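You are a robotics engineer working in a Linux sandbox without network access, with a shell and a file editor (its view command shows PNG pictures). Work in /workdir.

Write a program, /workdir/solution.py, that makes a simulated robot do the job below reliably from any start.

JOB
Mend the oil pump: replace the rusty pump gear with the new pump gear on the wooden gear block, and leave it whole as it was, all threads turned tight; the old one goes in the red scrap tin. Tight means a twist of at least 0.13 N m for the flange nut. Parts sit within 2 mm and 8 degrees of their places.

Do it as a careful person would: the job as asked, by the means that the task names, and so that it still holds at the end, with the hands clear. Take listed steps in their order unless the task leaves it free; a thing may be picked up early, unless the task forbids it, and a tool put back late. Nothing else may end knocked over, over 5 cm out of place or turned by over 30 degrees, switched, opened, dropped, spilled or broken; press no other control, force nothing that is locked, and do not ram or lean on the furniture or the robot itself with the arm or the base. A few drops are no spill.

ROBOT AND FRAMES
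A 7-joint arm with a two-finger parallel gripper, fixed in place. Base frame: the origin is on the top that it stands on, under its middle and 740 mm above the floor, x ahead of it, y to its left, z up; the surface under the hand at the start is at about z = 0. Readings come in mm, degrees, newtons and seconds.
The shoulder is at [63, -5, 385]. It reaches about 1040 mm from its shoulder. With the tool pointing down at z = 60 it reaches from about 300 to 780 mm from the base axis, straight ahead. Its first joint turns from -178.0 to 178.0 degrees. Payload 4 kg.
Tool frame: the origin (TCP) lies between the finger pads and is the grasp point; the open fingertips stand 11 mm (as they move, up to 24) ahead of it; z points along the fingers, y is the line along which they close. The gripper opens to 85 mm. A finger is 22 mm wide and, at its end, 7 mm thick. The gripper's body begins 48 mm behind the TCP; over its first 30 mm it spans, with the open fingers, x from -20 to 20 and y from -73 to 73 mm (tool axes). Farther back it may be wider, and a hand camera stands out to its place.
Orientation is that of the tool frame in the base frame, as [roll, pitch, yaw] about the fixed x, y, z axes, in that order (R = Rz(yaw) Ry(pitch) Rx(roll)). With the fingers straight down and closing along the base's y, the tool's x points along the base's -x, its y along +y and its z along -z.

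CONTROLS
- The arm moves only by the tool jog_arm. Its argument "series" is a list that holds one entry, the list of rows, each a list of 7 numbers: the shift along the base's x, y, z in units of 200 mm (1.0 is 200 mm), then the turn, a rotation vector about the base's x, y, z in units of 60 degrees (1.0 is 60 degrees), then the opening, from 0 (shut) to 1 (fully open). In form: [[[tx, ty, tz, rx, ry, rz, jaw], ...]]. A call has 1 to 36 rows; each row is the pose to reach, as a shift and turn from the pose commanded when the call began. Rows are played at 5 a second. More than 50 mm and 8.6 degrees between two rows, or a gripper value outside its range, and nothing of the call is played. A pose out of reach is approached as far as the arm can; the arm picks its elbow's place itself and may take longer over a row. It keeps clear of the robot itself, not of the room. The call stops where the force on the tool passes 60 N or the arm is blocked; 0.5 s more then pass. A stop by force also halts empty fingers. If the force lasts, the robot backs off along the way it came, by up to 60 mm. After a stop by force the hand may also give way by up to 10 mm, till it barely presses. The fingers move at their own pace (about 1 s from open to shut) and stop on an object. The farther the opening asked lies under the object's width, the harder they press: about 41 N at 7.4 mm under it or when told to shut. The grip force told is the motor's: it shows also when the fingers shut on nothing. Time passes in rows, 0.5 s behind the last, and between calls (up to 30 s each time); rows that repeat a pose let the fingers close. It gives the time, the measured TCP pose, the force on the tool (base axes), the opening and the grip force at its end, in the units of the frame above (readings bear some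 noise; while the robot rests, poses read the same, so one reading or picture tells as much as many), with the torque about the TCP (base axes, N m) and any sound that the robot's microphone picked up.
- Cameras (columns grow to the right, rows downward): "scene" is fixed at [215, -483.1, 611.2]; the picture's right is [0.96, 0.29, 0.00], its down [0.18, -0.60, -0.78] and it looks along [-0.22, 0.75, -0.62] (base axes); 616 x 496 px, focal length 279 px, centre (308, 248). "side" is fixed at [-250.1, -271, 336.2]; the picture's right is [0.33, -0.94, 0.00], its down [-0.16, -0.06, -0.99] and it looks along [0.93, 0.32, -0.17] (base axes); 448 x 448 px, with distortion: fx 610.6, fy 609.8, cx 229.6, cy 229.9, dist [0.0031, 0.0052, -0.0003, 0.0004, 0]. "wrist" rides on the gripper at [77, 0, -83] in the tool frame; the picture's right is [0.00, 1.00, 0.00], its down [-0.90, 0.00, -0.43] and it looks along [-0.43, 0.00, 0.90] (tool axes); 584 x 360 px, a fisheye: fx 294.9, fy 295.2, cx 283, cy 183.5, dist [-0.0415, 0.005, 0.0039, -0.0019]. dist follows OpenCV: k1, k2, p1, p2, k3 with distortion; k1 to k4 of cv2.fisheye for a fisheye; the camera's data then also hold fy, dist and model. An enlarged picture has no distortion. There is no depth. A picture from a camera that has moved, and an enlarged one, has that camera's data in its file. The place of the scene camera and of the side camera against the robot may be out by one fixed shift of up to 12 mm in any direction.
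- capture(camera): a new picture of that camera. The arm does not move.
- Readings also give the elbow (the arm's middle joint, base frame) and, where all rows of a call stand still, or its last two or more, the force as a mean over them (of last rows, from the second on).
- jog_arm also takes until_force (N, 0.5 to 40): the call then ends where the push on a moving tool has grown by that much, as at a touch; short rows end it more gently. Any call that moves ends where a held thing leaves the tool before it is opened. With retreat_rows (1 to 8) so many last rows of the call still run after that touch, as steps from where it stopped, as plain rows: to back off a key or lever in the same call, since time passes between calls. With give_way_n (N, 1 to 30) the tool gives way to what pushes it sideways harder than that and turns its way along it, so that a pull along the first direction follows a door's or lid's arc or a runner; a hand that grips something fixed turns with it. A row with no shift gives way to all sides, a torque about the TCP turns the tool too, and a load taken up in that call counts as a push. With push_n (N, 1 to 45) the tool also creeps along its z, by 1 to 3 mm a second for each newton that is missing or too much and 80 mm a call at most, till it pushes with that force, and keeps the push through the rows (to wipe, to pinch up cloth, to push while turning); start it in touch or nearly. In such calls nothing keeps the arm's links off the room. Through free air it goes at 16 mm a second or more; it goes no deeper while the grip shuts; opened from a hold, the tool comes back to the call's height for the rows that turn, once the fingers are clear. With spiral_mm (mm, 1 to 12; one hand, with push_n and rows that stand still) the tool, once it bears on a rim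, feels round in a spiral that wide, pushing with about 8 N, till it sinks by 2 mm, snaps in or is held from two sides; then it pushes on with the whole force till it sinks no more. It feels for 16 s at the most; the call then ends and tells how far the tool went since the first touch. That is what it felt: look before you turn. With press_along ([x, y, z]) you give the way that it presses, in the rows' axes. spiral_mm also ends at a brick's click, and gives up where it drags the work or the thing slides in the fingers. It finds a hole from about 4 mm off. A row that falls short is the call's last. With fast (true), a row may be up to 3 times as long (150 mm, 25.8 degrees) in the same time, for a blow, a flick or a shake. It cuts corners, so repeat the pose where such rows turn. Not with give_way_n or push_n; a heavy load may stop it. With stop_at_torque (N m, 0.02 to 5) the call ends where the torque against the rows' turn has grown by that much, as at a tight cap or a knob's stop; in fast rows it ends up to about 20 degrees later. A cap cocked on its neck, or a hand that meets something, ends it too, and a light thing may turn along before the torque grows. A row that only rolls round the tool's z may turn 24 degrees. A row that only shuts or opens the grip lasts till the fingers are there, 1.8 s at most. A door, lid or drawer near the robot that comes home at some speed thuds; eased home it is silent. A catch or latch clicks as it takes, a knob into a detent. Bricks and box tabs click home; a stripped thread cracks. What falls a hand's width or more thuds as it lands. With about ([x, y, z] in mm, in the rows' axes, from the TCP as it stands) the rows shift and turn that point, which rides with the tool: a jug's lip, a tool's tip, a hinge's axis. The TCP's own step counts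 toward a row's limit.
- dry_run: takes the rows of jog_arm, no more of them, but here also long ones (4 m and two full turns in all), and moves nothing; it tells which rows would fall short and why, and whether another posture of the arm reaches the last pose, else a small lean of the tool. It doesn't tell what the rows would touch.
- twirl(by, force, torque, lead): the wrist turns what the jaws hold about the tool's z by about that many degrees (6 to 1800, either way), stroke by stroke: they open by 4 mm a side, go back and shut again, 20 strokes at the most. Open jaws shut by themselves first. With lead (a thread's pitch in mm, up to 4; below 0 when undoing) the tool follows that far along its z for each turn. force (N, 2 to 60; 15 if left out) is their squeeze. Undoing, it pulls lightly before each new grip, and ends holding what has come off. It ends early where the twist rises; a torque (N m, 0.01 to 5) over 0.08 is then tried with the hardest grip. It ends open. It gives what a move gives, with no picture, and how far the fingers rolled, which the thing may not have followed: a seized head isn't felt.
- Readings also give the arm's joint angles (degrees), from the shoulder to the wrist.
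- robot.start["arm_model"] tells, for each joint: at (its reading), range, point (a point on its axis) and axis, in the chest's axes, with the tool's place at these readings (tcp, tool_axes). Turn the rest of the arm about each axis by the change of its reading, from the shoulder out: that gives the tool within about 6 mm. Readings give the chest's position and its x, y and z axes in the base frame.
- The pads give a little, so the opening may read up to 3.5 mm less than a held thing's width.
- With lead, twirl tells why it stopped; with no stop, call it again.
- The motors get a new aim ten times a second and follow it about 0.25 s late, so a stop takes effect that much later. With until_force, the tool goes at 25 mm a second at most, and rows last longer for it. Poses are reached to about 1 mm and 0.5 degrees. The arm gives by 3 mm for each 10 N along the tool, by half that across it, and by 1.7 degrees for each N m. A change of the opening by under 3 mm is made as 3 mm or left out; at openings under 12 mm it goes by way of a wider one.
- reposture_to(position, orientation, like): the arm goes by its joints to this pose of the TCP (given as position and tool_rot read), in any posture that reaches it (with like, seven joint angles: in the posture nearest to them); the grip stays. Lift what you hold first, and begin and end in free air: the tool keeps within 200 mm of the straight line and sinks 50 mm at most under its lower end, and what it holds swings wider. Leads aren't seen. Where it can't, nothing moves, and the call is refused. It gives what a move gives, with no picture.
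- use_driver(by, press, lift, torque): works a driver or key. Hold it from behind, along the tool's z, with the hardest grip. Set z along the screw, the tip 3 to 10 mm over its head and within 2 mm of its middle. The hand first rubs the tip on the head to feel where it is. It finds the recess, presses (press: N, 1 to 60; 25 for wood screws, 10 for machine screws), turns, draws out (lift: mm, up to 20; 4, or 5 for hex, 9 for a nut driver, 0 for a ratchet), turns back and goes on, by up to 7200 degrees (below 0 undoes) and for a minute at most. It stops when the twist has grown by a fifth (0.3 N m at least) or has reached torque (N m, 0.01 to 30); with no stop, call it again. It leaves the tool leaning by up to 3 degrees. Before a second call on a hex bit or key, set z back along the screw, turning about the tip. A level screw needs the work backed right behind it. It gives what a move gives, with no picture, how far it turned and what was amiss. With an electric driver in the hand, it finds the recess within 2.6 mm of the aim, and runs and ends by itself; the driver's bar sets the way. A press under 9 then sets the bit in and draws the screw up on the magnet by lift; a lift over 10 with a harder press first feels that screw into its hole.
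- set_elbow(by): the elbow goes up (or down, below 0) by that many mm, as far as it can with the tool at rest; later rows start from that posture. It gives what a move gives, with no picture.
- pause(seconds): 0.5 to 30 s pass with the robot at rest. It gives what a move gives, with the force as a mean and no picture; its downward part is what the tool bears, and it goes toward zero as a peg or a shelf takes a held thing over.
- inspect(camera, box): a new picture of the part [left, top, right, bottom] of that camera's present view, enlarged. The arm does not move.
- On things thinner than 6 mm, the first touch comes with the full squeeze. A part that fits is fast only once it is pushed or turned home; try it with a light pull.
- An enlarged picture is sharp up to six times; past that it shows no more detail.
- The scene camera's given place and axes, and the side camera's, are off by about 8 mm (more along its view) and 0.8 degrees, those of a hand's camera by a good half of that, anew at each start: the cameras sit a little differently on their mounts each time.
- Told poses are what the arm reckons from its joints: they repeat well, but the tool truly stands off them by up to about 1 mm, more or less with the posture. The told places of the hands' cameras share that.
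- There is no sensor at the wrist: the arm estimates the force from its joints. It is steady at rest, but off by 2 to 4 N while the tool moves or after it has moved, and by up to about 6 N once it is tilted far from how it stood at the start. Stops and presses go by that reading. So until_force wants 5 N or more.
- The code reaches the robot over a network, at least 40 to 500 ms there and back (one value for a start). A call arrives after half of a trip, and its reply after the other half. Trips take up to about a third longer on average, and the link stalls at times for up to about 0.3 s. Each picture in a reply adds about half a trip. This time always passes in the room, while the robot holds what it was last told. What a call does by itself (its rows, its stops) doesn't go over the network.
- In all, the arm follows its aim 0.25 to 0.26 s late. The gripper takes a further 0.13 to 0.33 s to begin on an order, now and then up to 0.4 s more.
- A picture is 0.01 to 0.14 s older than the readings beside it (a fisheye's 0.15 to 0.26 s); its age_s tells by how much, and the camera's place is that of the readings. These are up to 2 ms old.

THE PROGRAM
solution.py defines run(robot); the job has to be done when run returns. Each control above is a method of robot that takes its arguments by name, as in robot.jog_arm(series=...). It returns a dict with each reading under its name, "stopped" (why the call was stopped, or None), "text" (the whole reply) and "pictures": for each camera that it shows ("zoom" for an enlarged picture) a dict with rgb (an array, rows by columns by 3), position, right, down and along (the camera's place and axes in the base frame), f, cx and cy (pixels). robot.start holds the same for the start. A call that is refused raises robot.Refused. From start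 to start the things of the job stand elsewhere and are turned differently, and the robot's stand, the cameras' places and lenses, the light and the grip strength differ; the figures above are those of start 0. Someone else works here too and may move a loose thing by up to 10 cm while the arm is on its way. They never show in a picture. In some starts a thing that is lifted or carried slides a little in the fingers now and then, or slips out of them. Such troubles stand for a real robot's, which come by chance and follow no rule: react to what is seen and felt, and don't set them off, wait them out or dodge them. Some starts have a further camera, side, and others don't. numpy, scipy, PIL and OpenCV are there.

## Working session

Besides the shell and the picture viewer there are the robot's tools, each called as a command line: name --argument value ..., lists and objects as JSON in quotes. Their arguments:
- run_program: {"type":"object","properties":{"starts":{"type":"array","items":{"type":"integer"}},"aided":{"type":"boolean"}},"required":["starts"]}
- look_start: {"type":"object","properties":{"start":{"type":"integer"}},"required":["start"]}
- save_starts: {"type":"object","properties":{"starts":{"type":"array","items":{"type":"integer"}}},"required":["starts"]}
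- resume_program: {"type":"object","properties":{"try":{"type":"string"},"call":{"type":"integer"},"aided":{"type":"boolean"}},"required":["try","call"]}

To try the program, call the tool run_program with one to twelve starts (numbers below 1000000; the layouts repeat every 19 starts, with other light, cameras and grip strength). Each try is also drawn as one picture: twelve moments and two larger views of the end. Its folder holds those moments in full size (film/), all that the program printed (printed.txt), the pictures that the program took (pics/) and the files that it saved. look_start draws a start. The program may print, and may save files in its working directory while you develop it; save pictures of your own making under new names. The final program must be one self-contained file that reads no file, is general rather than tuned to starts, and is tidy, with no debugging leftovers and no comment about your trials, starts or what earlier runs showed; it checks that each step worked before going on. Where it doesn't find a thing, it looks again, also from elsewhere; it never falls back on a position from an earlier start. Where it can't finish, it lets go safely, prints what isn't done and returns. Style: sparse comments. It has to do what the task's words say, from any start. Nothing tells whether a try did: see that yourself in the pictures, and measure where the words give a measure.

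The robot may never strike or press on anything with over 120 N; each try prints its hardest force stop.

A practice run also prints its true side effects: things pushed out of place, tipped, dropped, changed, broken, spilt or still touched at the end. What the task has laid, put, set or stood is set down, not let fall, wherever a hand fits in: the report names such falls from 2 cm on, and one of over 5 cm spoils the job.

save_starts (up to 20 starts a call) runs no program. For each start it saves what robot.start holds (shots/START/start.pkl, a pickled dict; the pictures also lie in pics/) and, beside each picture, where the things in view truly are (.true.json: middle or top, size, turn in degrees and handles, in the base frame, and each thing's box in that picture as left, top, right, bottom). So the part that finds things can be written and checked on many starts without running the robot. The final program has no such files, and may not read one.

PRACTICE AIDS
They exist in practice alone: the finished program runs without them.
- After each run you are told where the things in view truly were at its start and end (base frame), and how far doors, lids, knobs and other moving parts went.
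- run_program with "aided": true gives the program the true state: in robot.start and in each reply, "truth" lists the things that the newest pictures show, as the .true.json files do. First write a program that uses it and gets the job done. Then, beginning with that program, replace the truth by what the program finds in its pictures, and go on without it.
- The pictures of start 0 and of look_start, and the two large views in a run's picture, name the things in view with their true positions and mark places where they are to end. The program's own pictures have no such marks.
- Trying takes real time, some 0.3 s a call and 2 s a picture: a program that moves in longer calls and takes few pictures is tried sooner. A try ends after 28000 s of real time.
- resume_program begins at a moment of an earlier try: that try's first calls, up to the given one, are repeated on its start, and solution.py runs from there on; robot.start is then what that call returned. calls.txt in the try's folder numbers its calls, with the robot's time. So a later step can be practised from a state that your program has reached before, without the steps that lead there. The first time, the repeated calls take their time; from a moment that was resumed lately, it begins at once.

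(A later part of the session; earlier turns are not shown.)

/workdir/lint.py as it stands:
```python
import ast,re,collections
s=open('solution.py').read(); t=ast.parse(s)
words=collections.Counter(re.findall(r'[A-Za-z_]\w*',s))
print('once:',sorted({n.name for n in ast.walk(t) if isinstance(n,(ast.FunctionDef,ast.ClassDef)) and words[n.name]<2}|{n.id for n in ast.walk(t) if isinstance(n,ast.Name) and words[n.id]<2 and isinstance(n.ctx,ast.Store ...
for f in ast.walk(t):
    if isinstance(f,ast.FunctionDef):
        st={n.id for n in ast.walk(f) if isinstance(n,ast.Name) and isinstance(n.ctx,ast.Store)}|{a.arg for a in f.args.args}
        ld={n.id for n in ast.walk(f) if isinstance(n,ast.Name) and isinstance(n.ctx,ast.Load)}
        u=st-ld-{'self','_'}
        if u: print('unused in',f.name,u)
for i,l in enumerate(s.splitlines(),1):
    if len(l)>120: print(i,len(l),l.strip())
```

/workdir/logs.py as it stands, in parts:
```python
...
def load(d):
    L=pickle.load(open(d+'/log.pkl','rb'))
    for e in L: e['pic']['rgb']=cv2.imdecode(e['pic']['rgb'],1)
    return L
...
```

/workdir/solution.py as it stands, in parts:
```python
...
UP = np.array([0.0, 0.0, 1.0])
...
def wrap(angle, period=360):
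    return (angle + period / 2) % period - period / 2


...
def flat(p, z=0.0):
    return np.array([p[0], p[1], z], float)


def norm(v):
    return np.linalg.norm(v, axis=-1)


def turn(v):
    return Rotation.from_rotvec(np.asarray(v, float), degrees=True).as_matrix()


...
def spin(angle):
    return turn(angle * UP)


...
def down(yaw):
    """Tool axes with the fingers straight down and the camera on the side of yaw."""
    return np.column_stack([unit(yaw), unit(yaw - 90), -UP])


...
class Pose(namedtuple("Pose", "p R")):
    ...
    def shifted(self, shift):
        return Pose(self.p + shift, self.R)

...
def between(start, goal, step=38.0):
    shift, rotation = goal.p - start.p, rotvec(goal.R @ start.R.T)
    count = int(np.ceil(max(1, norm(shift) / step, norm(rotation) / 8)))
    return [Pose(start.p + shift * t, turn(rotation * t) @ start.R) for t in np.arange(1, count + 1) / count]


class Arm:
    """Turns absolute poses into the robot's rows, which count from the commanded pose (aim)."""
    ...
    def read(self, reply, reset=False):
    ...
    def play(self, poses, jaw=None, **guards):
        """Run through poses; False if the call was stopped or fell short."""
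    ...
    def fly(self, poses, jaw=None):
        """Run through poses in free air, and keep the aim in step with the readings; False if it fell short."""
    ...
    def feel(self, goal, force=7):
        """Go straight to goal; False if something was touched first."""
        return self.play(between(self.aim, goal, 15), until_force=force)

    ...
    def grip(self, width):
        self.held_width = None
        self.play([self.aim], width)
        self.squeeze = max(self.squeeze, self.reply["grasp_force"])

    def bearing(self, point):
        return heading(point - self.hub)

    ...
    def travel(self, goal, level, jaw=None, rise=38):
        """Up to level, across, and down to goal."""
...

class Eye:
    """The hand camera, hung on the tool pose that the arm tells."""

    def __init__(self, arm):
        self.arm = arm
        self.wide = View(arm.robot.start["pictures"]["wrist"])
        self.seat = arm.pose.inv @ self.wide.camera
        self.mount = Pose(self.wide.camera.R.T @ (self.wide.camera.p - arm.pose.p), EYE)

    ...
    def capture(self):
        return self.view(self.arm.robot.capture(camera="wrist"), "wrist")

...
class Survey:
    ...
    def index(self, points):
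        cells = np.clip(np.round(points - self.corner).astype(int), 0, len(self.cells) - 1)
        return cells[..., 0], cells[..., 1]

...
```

```bash
cd /workdir && grep -n "^class Nut" -A40 solution.py | head -60; python - <<'E'
import json,glob
f=sorted(glob.glob('shots/*/pics/*wrist.true.json')+glob.glob('shots/*/*wrist*.true.json'))[0]
print(f, json.dumps(json.load(open(f)))[:700])
E
grep -n "truth" shim.py traced.py lib1.py 2>/dev/null | head
```

```text
673:class Nut(Round):
674-    """Gripped by its hexagon, above the flange."""
675-    width, plain, room, stages, ends_alike = 17, 0.45, ((0, 38),), (0, 15, 30, 101, 120), False
676-    rests = tipped((0, 180), range(0, 60, 10)) + tipped([98], range(0, 360, 12), (0, 30))
677-    odd_rests, perches = attitudes(20, 180, (0, 20, 40)), attitudes(10, 20, (0, 15, 30, 45))
678-    anchors = ends = [(0, 0, 6)]
679-
680-    def grips(self):
681-        return [self.true_grip(0, 4, yaw) for yaw in range(30, 360, 60)]
682-
683-
684-# ---------------------------------------------------------------- arm and hand camera
685-
686-UPPER_ARM, FOREARM, WRIST = 421.0, 314.0, 310.0
687-MID_REACH = 480.0
688-
689-
690-class Slipped(Exception):
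691-    """The held part has left the fingers."""
692-
693-
694-class Blocked(Trouble):
695-    """The arm met something where it expected free air."""
696-
697-
698-class OutOfReach(Blocked):
699-    """The arm stays short of a pose."""
700-
701-
702-def tilt_and_yaw(R):
703-    axis = np.cross(-UP, R[:, 2])
704-    tilt = axis / max(norm(axis), 1e-9) * lean(-R[:, 2])
705-    return tilt, heading((turn(-tilt) @ R)[:, 0])
706-
707-
708-def apart(a, b):
709-    return norm(a.p - b.p) + 0.5 * norm(rotvec(a.R @ b.R.T))
710-
711-
712-def between(start, goal, step=38.0):
713-    shift, rotation = goal.p - start.p, rotvec(goal.R @ start.R.T)
shots/0/pics/000_wrist.true.json {"time_s": 0.0, "things": [{"name": "pump gear", "centre": [325.0, 103.0, 28.0], "size": [42.0, 40.0, 56.0], "yaw": 9.0, "tilt": 0, "foot_top_z": [0.0, 56.0], "box": [132, 15, 167, 48]}, {"name": "brass wear plate", "centre": [474.0, 134.0, 55.0], "size": [140.0, 56.0, 5.0], "yaw": -135.0, "tilt": 0, "foot_top_z": [52.0, 57.0], "box": [140, 80, 212, 149]}, {"name": "pump cover", "centre": [474.0, 134.0, 69.0], "size": [140.0, 56.0, 22.0], "yaw": -135.0, "tilt": 0, "foot_top_z": [57.0, 80.0], "box": [120, 81, 211, 172]}, {"name": "flange nut", "centre": [513.0, 174.0, 82.0], "size": [21.0, 21.0, 12.0], "yaw": -135.0, "tilt": 0, "foot_top_z": [76.0, 88.0], "box": [182, 148, 198, 165]}, {"name"
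shim.py:15:    def __init__(s,robot): s.r=robot; s.start=robot.start; s.Refused=robot.Refused; s.L=[s.pack('start',{},robot.start)]; s.t=0; s.truth=robot.start.get('truth')
shim.py:27:_STD=('stopped','text','time','position','tool_rot','wrist_force','mean force','torque','width','grasp_force','joint angles','elbow','chest position','chest axes','truth','pictures','heard')
traced.py:16:            c=[t for t in e[2].get('truth') or [] if key in t['name'] and (key!='pump gear' or 'rusty' not in t['name'])]
lib1.py:17:        s.width=r['width']; [print('EXTRA',k,r[k]) for k in r if k not in ('stopped','text','time','position','tool_rot','wrist_force','mean force','torque','width','grasp_force','joint angles','elbow','chest position','chest axes','truth','pictures','arm_model') and 'allow' not in k]; s.force=np.array(r.get('mean force',r['wrist_force'])); s.stopped=r['stopped']
lib1.py:53:        return [(t['name'],t['centre'],t['yaw'],t['tilt']) for t in s.cap()['truth'] if any(n in t['name'] for n in name) and 'centre' in t]
```

```bash
cd /workdir && grep -n "def true_grip" -A10 solution.py
python - <<'E'
src=open('bak/13/solution.py').read()
head=src[:src.index('class Eye:')]
test='''

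def nuts_in(reply):
    return [t for t in reply.get("truth") or [] if t["name"] == "flange nut"]


def run(robot):
    """Twist test only: turn each nut on by small steps, and note the torque and the nut's true turn."""
    arm = Arm.__new__(Arm)
    arm.robot, arm.hub, arm.held_width, arm.squeeze, arm.jaw = robot, np.array([63.0, 0, 0]), None, 0.0, 30.0
    arm.shoulder = flat(arm.hub, 385)
    arm.read(robot.start, reset=True)
    found = nuts_in(robot.capture(camera="wrist"))
    print("nuts", [(t["centre"], t["yaw"]) for t in found])
    for t in found:
        centre = np.array(t["centre"], float)
        yaws = [t["yaw"] + k for k in range(30, 390, 60)]
        yaw = min(yaws, key=lambda y: abs(wrap(y - arm.bearing(centre))))
        start = Pose(flat(centre, 104.3), down(yaw))
        arm.travel(start.shifted(22 * UP), 150, 30.0)
        arm.fly([start.shifted(22 * UP)])
        got = arm.feel(start)
        arm.grip(0)
        arm.play([arm.aim] * 3)
        zero, log = arm.reply["torque"][2], []
        for step in range(1, 9):
            arm.play([Pose(start.p, spin(-1.5 * step) @ start.R)] * 3)
            here = [u["yaw"] for u in nuts_in(arm.reply) if norm(np.array(u["centre"]) - centre) < 5]
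            log.append((round(arm.reply["torque"][2] - zero, 2), here[0] if here else None))
        print("nut", t["centre"], "turn", t["yaw"], "down", got, "width", arm.width, "zero", zero, "(torque, turn):", log)
        arm.play([arm.aim], 30.0)
        arm.fly(between(arm.aim, arm.aim.shifted(45 * UP)))
'''
open('twisttest.py','w').write(head+test)
E
cp twisttest.py solution.py; python -c "import solution"
```

```text
600:    def true_grip(self, x, tips, yaw):
601-        return Grip(Pose(np.array([x, 0, tips + finger_tip(self.width)]), down(yaw)), self.width, True, abs(x))
602-
603-    def makeshift_grips(self, pose, swerves=(0,), sides=(0, -6, 6)):
604-        """Grips on a part that lies badly or in a tight spot."""
605-        pitches = range(-45, 46, 15)
606-        for yaw, swerve, pitch, bank in itertools.product(self.grip_yaws(pose), swerves, pitches, self.banks):
607-            R = pose.R.T @ spin(yaw + swerve) @ turn((bank, pitch, 0)) @ down(0)
608-            points = self.shape.skin[::len(self.shape.skin) // 4000 + 1] @ R
609-            for anchor, side, bite in itertools.product(self.anchors, sides, self.bites):
610-                tips = np.asarray(anchor) @ R + (side, 0, bite)
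```

resume_program --try "047_start153" --call 396 --aided true

```text
start 153: the program ran to its end; ended at 948 s after 31 calls; force stops 0; side effects: none; picture: runs/048_start153/film.png
truly, at the start (base frame, mm): pump gear middle [128.0, 494.0, 28.0], turned 63.0 degrees; brass wear plate middle [240.0, 630.0, 55.0], turned -90.0 degrees; pump cover middle [240.0, 630.0, 69.0], turned -90.0 degrees; flange nut middle [240.0, 686.0, 82.0], turned -90.0 degrees; flange nut middle [240.0, 574.0, 82.0], turned -90.0 degrees; scrap top [348.0, 471.0, 4.0], turned -91.0 degrees
truly, at the end (base frame, mm): pump gear middle [239.0, 612.0, 42.0], turned -144.0 degrees; brass wear plate middle [240.0, 630.0, 55.0], turned -90.0 degrees; pump cover middle [240.0, 630.0, 69.0], turned -90.0 degrees; flange nut middle [240.0, 686.0, 82.0], turned 50.0 degrees; flange nut middle [240.0, 574.0, 82.0], turned 78.0 degrees; rusty pump gear middle [348.0, 471.0, 32.0], turned -90.0 degrees; scrap top [348.0, 471.0, 4.0], turned -91.0 degrees; wooden gear block middle [210.0, 460.0, 13.0], turned -90.0 degrees; red scrap tin middle [348.0, 471.0, 18.0], turned -91.0 degrees; black lock washer middle [275.0, 340.0, 19.0], turned 53.0 degrees; distance sleeve middle [190.0, 340.0, 15.0], turned 20.0 degrees; oil pump leaflet middle [523.0, 584.0, 133.0], turned -90.0 degrees; ribbed wooden rest middle [275.0, 840.0, 8.0], turned -90.0 degrees; needle bearing middle [275.0, 255.0, 22.0], turned -79.0 degrees; yellow-ringed gear middle [190.0, 255.0, 18.0], turned 9.0 degrees; left gear board middle [275.0, 255.0, 9.0], turned -90.0 degrees
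nuts [([240.0, 686.0, 82.0], 56.0), ([240.0, 574.0, 82.0], 86.0)]
nut [240.0, 686.0, 82.0] turn 56.0 down True width 17.6 zero 0.33 (torque, turn): [(0.17, 56.0), (0.07, 55.0), (0.1, 54.0), (0.1, 53.0), (0.08, 52.0), (0.23, 51.0), (0.19, 50.0), (0.14, 50.0)]
nut [240.0, 574.0, 82.0] turn 86.0 down True width 17.6 zero 0.23 (torque, turn): [(0.46, 86.0), (0.26, 84.0), (0.42, 83.0), (0.39, 82.0), (0.47, 81.0), (0.37, 80.0), (0.35, 79.0), (0.42, 78.0)]
```

```bash
cd /workdir && python - <<'E'
s=open('twisttest.py').read()
a=s.index("        zero, log = arm.reply")
b=s.index("        arm.play([arm.aim], 30.0)\n        arm.fly(between(arm.aim, arm.aim.shifted(45")
s=s[:a]+'''        log = []
        for step in range(1, 31):
            arm.play([Pose(start.p, spin(2.0 * step) @ start.R)] * 2)
            here = [u["yaw"] for u in nuts_in(arm.reply) if norm(np.array(u["centre"]) - centre) < 5]
            reads = [arm.reply["torque"][2]] + [robot.pause(seconds=0.5)["torque"][2] for _ in range(3)]
            log.append((np.mean(reads), wrap(here[0] - t["yaw"]) if here else np.nan))
        log = np.array(log)
        free = log[-9:, 0].mean()
        print("nut", t["centre"], "turn", t["yaw"], "free %.2f sd %.2f" % (free, log[-9:, 0].std()),
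              "| undone by:twist", " ".join("%d:%.2f" % (log[i:i + 2, 1].mean(), free - log[i:i + 2, 0].mean()) for i in range(0, 22, 2)))
'''+s[b:]
open('twisttest.py','w').write(s)
E
cp twisttest.py solution.py; python -c "import solution"
```

```text
(no output)
```

resume_program --try "047_start153" --call 396 --aided true

```text
start 153: the program ran to its end; ended at 1195 s after 255 calls; force stops 0; side effects: none; picture: runs/049_start153/film.png
truly, at the start (base frame, mm): pump gear middle [128.0, 494.0, 28.0], turned 63.0 degrees; brass wear plate middle [240.0, 630.0, 55.0], turned -90.0 degrees; pump cover middle [240.0, 630.0, 69.0], turned -90.0 degrees; flange nut middle [240.0, 686.0, 82.0], turned -90.0 degrees; flange nut middle [240.0, 574.0, 82.0], turned -90.0 degrees; scrap top [348.0, 471.0, 4.0], turned -91.0 degrees
truly, at the end (base frame, mm): brass wear plate middle [240.0, 630.0, 55.0], turned -90.0 degrees; pump cover middle [240.0, 630.0, 69.0], turned -90.0 degrees; flange nut middle [240.0, 686.0, 83.0], turned 116.0 degrees; flange nut middle [240.0, 574.0, 83.0], turned 146.0 degrees; rusty pump gear middle [348.0, 471.0, 32.0], turned -90.0 degrees; scrap top [348.0, 471.0, 4.0], turned -91.0 degrees; wooden gear block middle [210.0, 460.0, 13.0], turned -90.0 degrees; red scrap tin middle [348.0, 471.0, 18.0], turned -91.0 degrees; black lock washer middle [275.0, 340.0, 19.0], turned 53.0 degrees; distance sleeve middle [190.0, 340.0, 15.0], turned 20.0 degrees; oil pump leaflet middle [523.0, 584.0, 133.0], turned -90.0 degrees; ribbed wooden rest middle [275.0, 840.0, 8.0], turned -90.0 degrees; needle bearing middle [275.0, 255.0, 22.0], turned -79.0 degrees; yellow-ringed gear middle [190.0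, 255.0, 18.0], turned 9.0 degrees; left gear board middle [275.0, 255.0, 9.0], turned -90.0 degrees; red-ringed gear middle [360.0, 255.0, 22.0], turned -68.0 degrees
nuts [([240.0, 686.0, 82.0], 56.0), ([240.0, 574.0, 82.0], 86.0)]
nut [240.0, 686.0, 82.0] turn 56.0 free 0.07 sd 0.05 | undone by:twist 2:0.03 6:-0.02 11:-0.04 15:0.03 19:-0.02 23:-0.06 27:-0.06 31:-0.07 35:-0.01 39:-0.12 43:-0.11
nut [240.0, 574.0, 82.0] turn 86.0 free 0.05 sd 0.09 | undone by:twist 2:0.30 6:0.19 10:0.20 14:0.11 18:0.16 23:0.11 27:0.02 31:-0.10 35:-0.07 39:-0.03 43:0.04
```

```bash
cd /workdir && python - <<'E'
s=open('twisttest.py').read()
a=s.index("        arm.grip(0)\n        arm.play([arm.aim] * 3)")
b=s.index("        arm.play([arm.aim], 30.0)\n        arm.fly(between(arm.aim, arm.aim.shifted(45")
s=s[:a]+'''        out = []
        for jaw in (30.0, 0.0):
            arm.play([start] * 2)
            if not jaw:
                arm.grip(0)
            log = []
            for step in range(28):
                arm.play([Pose(start.p, spin(3.0 * (-1) ** step) @ start.R)] * 2)
                here = [u["yaw"] for u in nuts_in(arm.reply) if norm(np.array(u["centre"]) - centre) < 5]
                log.append((arm.reply["torque"][2], wrap(here[0] - t["yaw"]) if here else np.nan))
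            log = np.array(log)
            half = (log[1::2, 0] - log[0::2, 0]) / 2
            out.append("%s: %.3f +- %.3f, nut at %.1f / %.1f" % ("open" if jaw else "gripped", half.mean(), half.std() / 13 ** 0.5,
                                                               np.nanmean(log[0::2, 1]), np.nanmean(log[1::2, 1])))
        print("nut", t["centre"], "turn", t["yaw"], "|", " | ".join(out))
'''+s[b:]
open('twisttest.py','w').write(s)
E
cp twisttest.py solution.py; python -c "import solution"
```

```text
(no output)
```

resume_program --try "047_start153" --call 396 --aided true

```text
start 153: the program ran to its end; ended at 1046 s after 129 calls; force stops 0; side effects: none; picture: runs/050_start153/film.png
truly, at the start (base frame, mm): pump gear middle [128.0, 494.0, 28.0], turned 63.0 degrees; brass wear plate middle [240.0, 630.0, 55.0], turned -90.0 degrees; pump cover middle [240.0, 630.0, 69.0], turned -90.0 degrees; flange nut middle [240.0, 686.0, 82.0], turned -90.0 degrees; flange nut middle [240.0, 574.0, 82.0], turned -90.0 degrees; scrap top [348.0, 471.0, 4.0], turned -91.0 degrees
truly, at the end (base frame, mm): brass wear plate middle [240.0, 630.0, 55.0], turned -90.0 degrees; pump cover middle [240.0, 630.0, 69.0], turned -90.0 degrees; flange nut middle [240.0, 686.0, 82.0], turned 55.0 degrees; flange nut middle [240.0, 574.0, 82.0], turned 84.0 degrees; rusty pump gear middle [348.0, 471.0, 32.0], turned -90.0 degrees; scrap top [348.0, 471.0, 4.0], turned -91.0 degrees; wooden gear block middle [210.0, 460.0, 13.0], turned -90.0 degrees; red scrap tin middle [348.0, 471.0, 18.0], turned -91.0 degrees; black lock washer middle [275.0, 340.0, 19.0], turned 53.0 degrees; distance sleeve middle [190.0, 340.0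, 15.0], turned 20.0 degrees; oil pump leaflet middle [523.0, 584.0, 133.0], turned -90.0 degrees; ribbed wooden rest middle [275.0, 840.0, 8.0], turned -90.0 degrees; needle bearing middle [275.0, 255.0, 22.0], turned -79.0 degrees; yellow-ringed gear middle [190.0, 255.0, 18.0], turned 9.0 degrees; left gear board middle [275.0, 255.0, 9.0], turned -90.0 degrees; red-ringed gear middle [360.0, 255.0, 22.0], turned -68.0 degrees
nuts [([240.0, 686.0, 82.0], 56.0), ([240.0, 574.0, 82.0], 86.0)]
nut [240.0, 686.0, 82.0] turn 56.0 | open: 0.000 +- 0.012, nut at 0.0 / 0.0 | gripped: 0.351 +- 0.011, nut at 2.0 / -0.9
nut [240.0, 574.0, 82.0] turn 86.0 | open: 0.005 +- 0.007, nut at 0.0 / 0.0 | gripped: 0.268 +- 0.016, nut at 2.0 / -2.0
```

```bash
cd /workdir && python - <<'E'
s=open('twisttest.py').read()
s=s.replace('''        for jaw in (30.0, 0.0):
            arm.play([start] * 2)
            if not jaw:
                arm.grip(0)
''','''        arm.play([start] * 2)
        arm.grip(0)
        for jaw in (0, 60):
            if jaw:
                arm.play([Pose(start.p, spin(a) @ start.R) for a in range(0, 61, 6)])
''').replace("spin(3.0 * (-1) ** step)","spin(jaw + 3.0 * (-1) ** step)").replace('"open" if jaw else "gripped"','"backed off" if jaw else "as left"').replace("range(28)","range(24)").replace("13 ** 0.5","11 ** 0.5")
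open('twisttest.py','w').write(s)
E
cp twisttest.py solution.py; python -c "import solution"
```

```text
(no output)
```

resume_program --try "047_start153" --call 396 --aided true

```text
start 153: the program ran to its end; ended at 1033 s after 113 calls; force stops 0; side effects: none; picture: runs/051_start153/film.png
truly, at the start (base frame, mm): pump gear middle [128.0, 494.0, 28.0], turned 63.0 degrees; brass wear plate middle [240.0, 630.0, 55.0], turned -90.0 degrees; pump cover middle [240.0, 630.0, 69.0], turned -90.0 degrees; flange nut middle [240.0, 686.0, 82.0], turned -90.0 degrees; flange nut middle [240.0, 574.0, 82.0], turned -90.0 degrees; scrap top [348.0, 471.0, 4.0], turned -91.0 degrees
truly, at the end (base frame, mm): brass wear plate middle [240.0, 630.0, 55.0], turned -90.0 degrees; pump cover middle [240.0, 630.0, 69.0], turned -90.0 degrees; flange nut middle [240.0, 686.0, 83.0], turned 113.0 degrees; flange nut middle [240.0, 574.0, 83.0], turned 143.0 degrees; rusty pump gear middle [348.0, 471.0, 32.0], turned -90.0 degrees; scrap top [348.0, 471.0, 4.0], turned -91.0 degrees; wooden gear block middle [210.0, 460.0, 13.0], turned -90.0 degrees; red scrap tin middle [348.0, 471.0, 18.0], turned -91.0 degrees; black lock washer middle [275.0, 340.0, 19.0], turned 53.0 degrees; distance sleeve middle [190.0, 340.0, 15.0], turned 20.0 degrees; oil pump leaflet middle [523.0, 584.0, 133.0], turned -90.0 degrees; ribbed wooden rest middle [275.0, 840.0, 8.0], turned -90.0 degrees; needle bearing middle [275.0, 255.0, 22.0], turned -79.0 degrees; yellow-ringed gear middle [190.0, 255.0, 18.0], turned 9.0 degrees; left gear board middle [275.0, 255.0, 9.0], turned -90.0 degrees; red-ringed gear middle [360.0, 255.0, 22.0], turned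 -68.0 degrees
nuts [([240.0, 686.0, 82.0], 56.0), ([240.0, 574.0, 82.0], 86.0)]
nut [240.0, 686.0, 82.0] turn 56.0 | as left: 0.355 +- 0.015, nut at 2.0 / -0.8 | backed off: 0.022 +- 0.011, nut at 63.0 / 57.0
nut [240.0, 574.0, 82.0] turn 86.0 | as left: 0.267 +- 0.018, nut at 2.0 / -2.0 | backed off: -0.001 +- 0.009, nut at 63.0 / 57.0
```

resume_program --try "047_start150" --call 386 --aided true

```text
start 150: the program ran to its end; ended at 1158 s after 113 calls; force stops 0; side effects: none; picture: runs/052_start150/film.png
truly, at the start (base frame, mm): pump gear middle [372.0, 85.0, 28.0], turned 130.0 degrees; brass wear plate middle [270.0, 240.0, 55.0], turned 0.0 degrees; pump cover middle [270.0, 240.0, 69.0], turned 0.0 degrees; flange nut middle [214.0, 240.0, 82.0], turned 0.0 degrees; flange nut middle [326.0, 240.0, 82.0], turned 0.0 degrees; scrap top [414.0, 343.0, 4.0], turned -13.0 degrees; distance sleeve middle [560.0, 190.0, 15.0], turned 110.0 degrees; yellow-ringed gear middle [645.0, 190.0, 18.0], turned 99.0 degrees; wooden gear block middle [440.0, 210.0, 13.0], turned 0.0 degrees; black lock washer middle [560.0, 275.0, 19.0], turned 143.0 degrees; needle bearing middle [645.0, 275.0, 22.0], turned 11.0 degrees; brass synchro ring middle [730.0, 190.0, 20.0], turned 33.0 degrees; left gear board middle [645.0, 275.0, 9.0], turned 0.0 degrees; grooved shift sleeve middle [730.0, 275.0, 21.0], turned 55.0 degrees; red scrap tin middle [414.0, 343.0, 18.0], turned -13.0 degrees; red-ringed gear middle [645.0, 360.0, 22.0], turned 22.0 degrees
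truly, at the end (base frame, mm): pump gear middle [288.0, 239.0, 42.0], turned 127.0 degrees; brass wear plate middle [271.0, 240.0, 55.0], turned 0.0 degrees; pump cover middle [270.0, 240.0, 69.0], turned 0.0 degrees; flange nut middle [214.0, 240.0, 83.0], turned -150.0 degrees; flange nut middle [326.0, 240.0, 83.0], turned -124.0 degrees; rusty pump gear middle [415.0, 342.0, 32.0], turned 16.0 degrees; scrap top [414.0, 343.0, 4.0], turned -13.0 degrees; wooden gear block middle [440.0, 210.0, 13.0], turned 0.0 degrees; red scrap tin middle [414.0, 343.0, 18.0], turned -13.0 degrees; black lock washer middle [560.0, 275.0, 19.0], turned 143.0 degrees; distance sleeve middle [560.0, 190.0, 15.0], turned 110.0 degrees; ribbed wooden rest middle [60.0, 275.0, 8.0], turned 0.0 degrees; oil pump leaflet middle [280.0, 542.0, 133.0], turned -4.0 degrees; needle bearing middle [645.0, 275.0, 22.0], turned 11.0 degrees; yellow-ringed gear middle [645.0, 190.0, 18.0], turned 99.0 degrees; left gear board middle [645.0, 275.0, 9.0], turned 0.0 degrees
nuts [([214.0, 240.0, 82.0], 153.0), ([326.0, 240.0, 82.0], 179.0)]
nut [214.0, 240.0, 82.0] turn 153.0 | as left: 0.210 +- 0.006, nut at 1.0 / 0.0 | backed off: -0.002 +- 0.006, nut at 62.5 / 56.9
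nut [326.0, 240.0, 82.0] turn 179.0 | as left: 0.233 +- 0.011, nut at 1.9 / 1.3 | backed off: -0.007 +- 0.007, nut at 63.0 / 57.0
```

resume_program --try "047_start152" --call 488 --aided true

```text
start 152: the program ran to its end; ended at 1141 s after 113 calls; force stops 0; side effects: none; picture: runs/053_start152/film.png
truly, at the start (base frame, mm): pump gear middle [325.0, 103.0, 28.0], turned 9.0 degrees; brass wear plate middle [474.0, 134.0, 55.0], turned -135.0 degrees; pump cover middle [474.0, 134.0, 69.0], turned -135.0 degrees; flange nut middle [513.0, 174.0, 82.0], turned -135.0 degrees; flange nut middle [434.0, 95.0, 82.0], turned -135.0 degrees; scrap top [512.0, 3.0, 4.0], turned -141.0 degrees; red scrap tin middle [512.0, 3.0, 18.0], turned -141.0 degrees; oil pump leaflet middle [617.0, -171.0, 133.0], turned -136.0 degrees; wooden gear block middle [332.0, 35.0, 13.0], turned -135.0 degrees; black lock washer middle [293.0, -95.0, 19.0], turned 8.0 degrees; ribbed wooden rest middle [647.0, 258.0, 8.0], turned -135.0 degrees; distance sleeve middle [233.0, -35.0, 15.0], turned -25.0 degrees; needle bearing middle [233.0, -156.0, 22.0], turned -124.0 degrees; red-ringed gear middle [293.0, -216.0, 22.0], turned -113.0 degrees
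truly, at the end (base frame, mm): pump gear middle [461.0, 121.0, 42.0], turned 169.0 degrees; brass wear plate middle [474.0, 134.0, 55.0], turned -135.0 degrees; pump cover middle [473.0, 134.0, 69.0], turned -135.0 degrees; flange nut middle [513.0, 174.0, 83.0], turned 67.0 degrees; flange nut middle [434.0, 95.0, 83.0], turned 106.0 degrees; rusty pump gear middle [513.0, 2.0, 32.0], turned -134.0 degrees; scrap top [512.0, 3.0, 4.0], turned -141.0 degrees; wooden gear block middle [332.0, 35.0, 13.0], turned -135.0 degrees; red scrap tin middle [512.0, 3.0, 18.0], turned -141.0 degrees; black lock washer middle [293.0, -95.0, 19.0], turned 8.0 degrees; distance sleeve middle [233.0, -35.0, 15.0], turned -25.0 degrees; ribbed wooden rest middle [647.0, 258.0, 8.0], turned -135.0 degrees; oil pump leaflet middle [617.0, -171.0, 133.0], turned -136.0 degrees; needle bearing middle [233.0, -156.0, 22.0], turned -124.0 degrees; yellow-ringed gear middle [173.0, -95.0, 18.0], turned -36.0 degrees; left gear board middle [233.0, -156.0, 9.0], turned -135.0 degrees
nuts [([513.0, 174.0, 82.0], 10.0), ([434.0, 95.0, 82.0], 49.0)]
nut [513.0, 174.0, 82.0] turn 10.0 | as left: 0.313 +- 0.022, nut at 2.0 / 0.0 | backed off: 0.001 +- 0.016, nut at 63.0 / 57.0
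nut [434.0, 95.0, 82.0] turn 49.0 | as left: 0.293 +- 0.031, nut at 1.8 / -1.0 | backed off: -0.041 +- 0.021, nut at 62.8 / 56.8
```

resume_program --try "046_start144" --call 548 --aided true

```text
start 144: the program ran to its end; ended at 1228 s after 113 calls; force stops 0; side effects: none; picture: runs/054_start144/film.png
truly, at the start (base frame, mm): pump gear middle [407.0, 74.0, 28.0], turned -60.0 degrees; brass wear plate middle [270.0, 190.0, 55.0], turned 0.0 degrees; pump cover middle [270.0, 190.0, 69.0], turned 0.0 degrees; flange nut middle [214.0, 190.0, 82.0], turned 0.0 degrees; flange nut middle [326.0, 190.0, 82.0], turned 0.0 degrees; scrap top [435.0, 290.0, 4.0], turned 0.0 degrees; wooden gear block middle [440.0, 160.0, 13.0], turned 0.0 degrees; red scrap tin middle [435.0, 290.0, 18.0], turned 0.0 degrees; black lock washer middle [560.0, 225.0, 19.0], turned 143.0 degrees; distance sleeve middle [560.0, 140.0, 15.0], turned 110.0 degrees; needle bearing middle [645.0, 225.0, 22.0], turned 11.0 degrees; yellow-ringed gear middle [645.0, 140.0, 18.0], turned 99.0 degrees; left gear board middle [645.0, 225.0, 9.0], turned 0.0 degrees; oil pump leaflet middle [371.0, 490.0, 133.0], turned -7.0 degrees; red-ringed gear middle [645.0, 310.0, 22.0], turned 22.0 degrees; grooved shift sleeve middle [730.0, 225.0, 21.0], turned 55.0 degrees
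truly, at the end (base frame, mm): pump gear middle [288.0, 190.0, 42.0], turned -54.0 degrees; brass wear plate middle [270.0, 190.0, 55.0], turned 0.0 degrees; pump cover middle [270.0, 190.0, 69.0], turned 0.0 degrees; flange nut middle [214.0, 190.0, 83.0], turned 66.0 degrees; flange nut middle [326.0, 190.0, 83.0], turned -144.0 degrees; rusty pump gear middle [436.0, 290.0, 32.0], turned 16.0 degrees; scrap top [435.0, 290.0, 4.0], turned 0.0 degrees; wooden gear block middle [440.0, 160.0, 13.0], turned 0.0 degrees; red scrap tin middle [435.0, 290.0, 18.0], turned 0.0 degrees; black lock washer middle [560.0, 225.0, 19.0], turned 143.0 degrees; distance sleeve middle [560.0, 140.0, 15.0], turned 110.0 degrees; oil pump leaflet middle [371.0, 490.0, 133.0], turned -7.0 degrees; ribbed wooden rest middle [60.0, 225.0, 8.0], turned 0.0 degrees; needle bearing middle [645.0, 225.0, 22.0], turned 11.0 degrees; yellow-ringed gear middle [645.0, 140.0, 18.0], turned 99.0 degrees; left gear board middle [645.0, 225.0, 9.0], turned 0.0 degrees
nuts [([214.0, 190.0, 82.0], 9.0), ([326.0, 190.0, 82.0], 159.0)]
nut [214.0, 190.0, 82.0] turn 9.0 | as left: 0.287 +- 0.012, nut at 1.9 / 0.1 | backed off: 0.006 +- 0.015, nut at 63.0 / 57.2
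nut [326.0, 190.0, 82.0] turn 159.0 | as left: 0.280 +- 0.014, nut at 2.0 / 0.1 | backed off: 0.000 +- 0.008, nut at 63.0 / 57.0
```

```bash
cd /workdir && cp bak/13/solution.py solution.py && md5sum solution.py runs/046_start139/solution.py runs/047_start154/solution.py && python lint.py && grep -c -i -E "truth|FAULT" solution.py; cat runs/04[67]_start*/printed.txt | sort | uniq -c; grep -l slipped runs/04[67]_start*/printed.txt | wc -l; grep -n "#" solution.py | grep -v -- "-----" | cut -c1-150
```

```text
f5e3b402d30aef3a5bf51d695365514c  solution.py
f5e3b402d30aef3a5bf51d695365514c  runs/046_start139/solution.py
f5e3b402d30aef3a5bf51d695365514c  runs/047_start154/solution.py
once: ['__matmul__', 'run']
2
      4 The flange nut slipped from the fingers.
      4 The new gear slipped from the fingers.
      2 The pump cover slipped from the fingers.
     16 The pump is mended.
      1 The rusty gear slipped from the fingers.
6
567:# tool: the tool's pose in the part's frame; true: the grip holds the part as it is to be fitted
905:        # Only what lies in the table's plane looks alike from every place.
1050:        # Opposite rolls tell the camera's offset, shifts at one roll tell its turn.
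1368:                # A part follows best when it is drawn by a point in line with its middle.
1442:        # A small part hardly shows its distance, so a slide is taken to be along the fingers.
1619:            # The height is where the line of sight passes the stud.
1689:            # Weak fingers slip round the nut before they reach the full twist.
```

View /workdir/runs/047_start149/film.png

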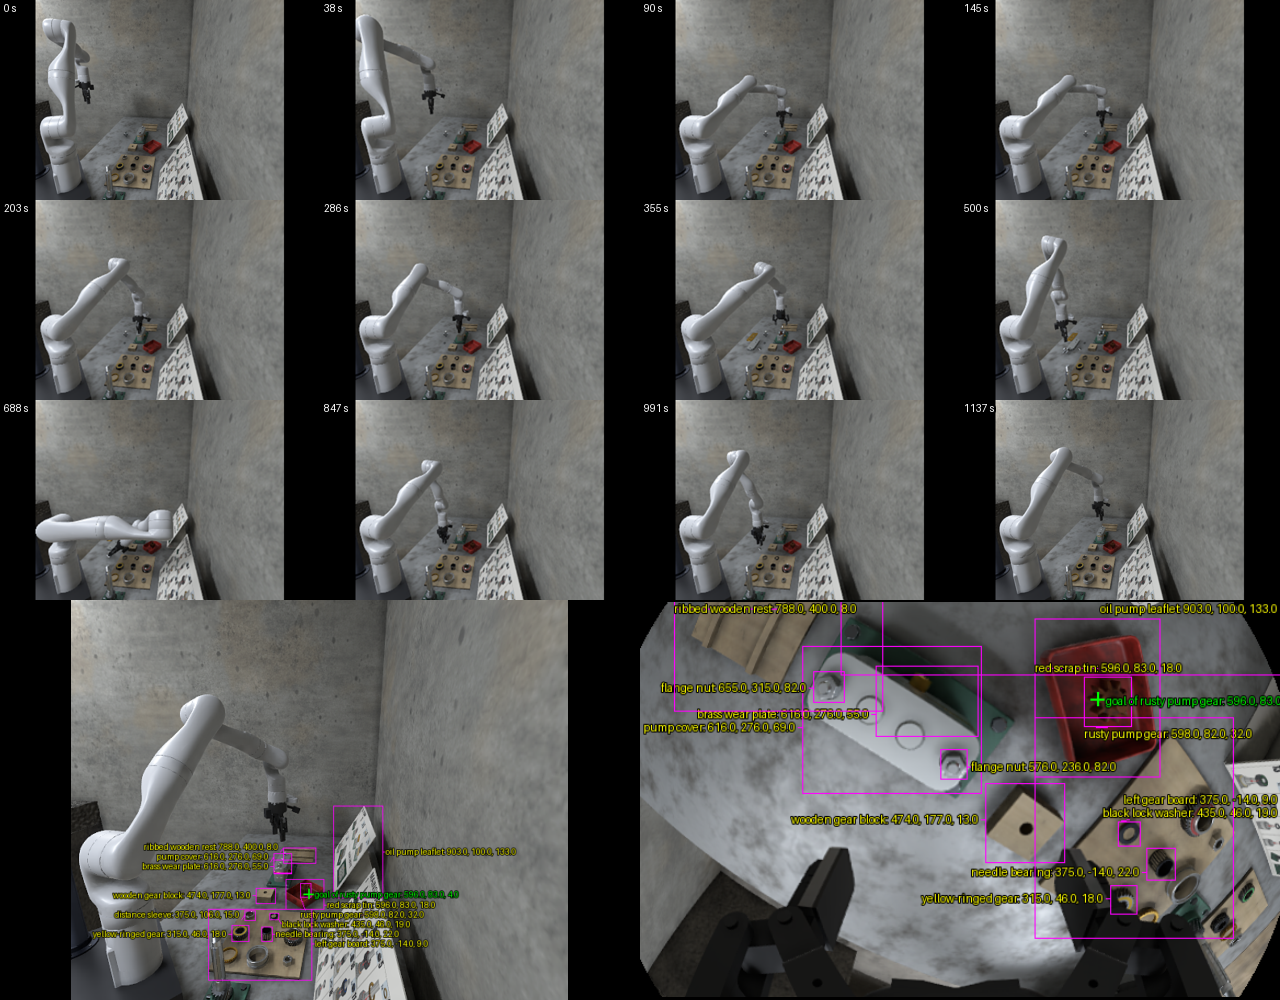

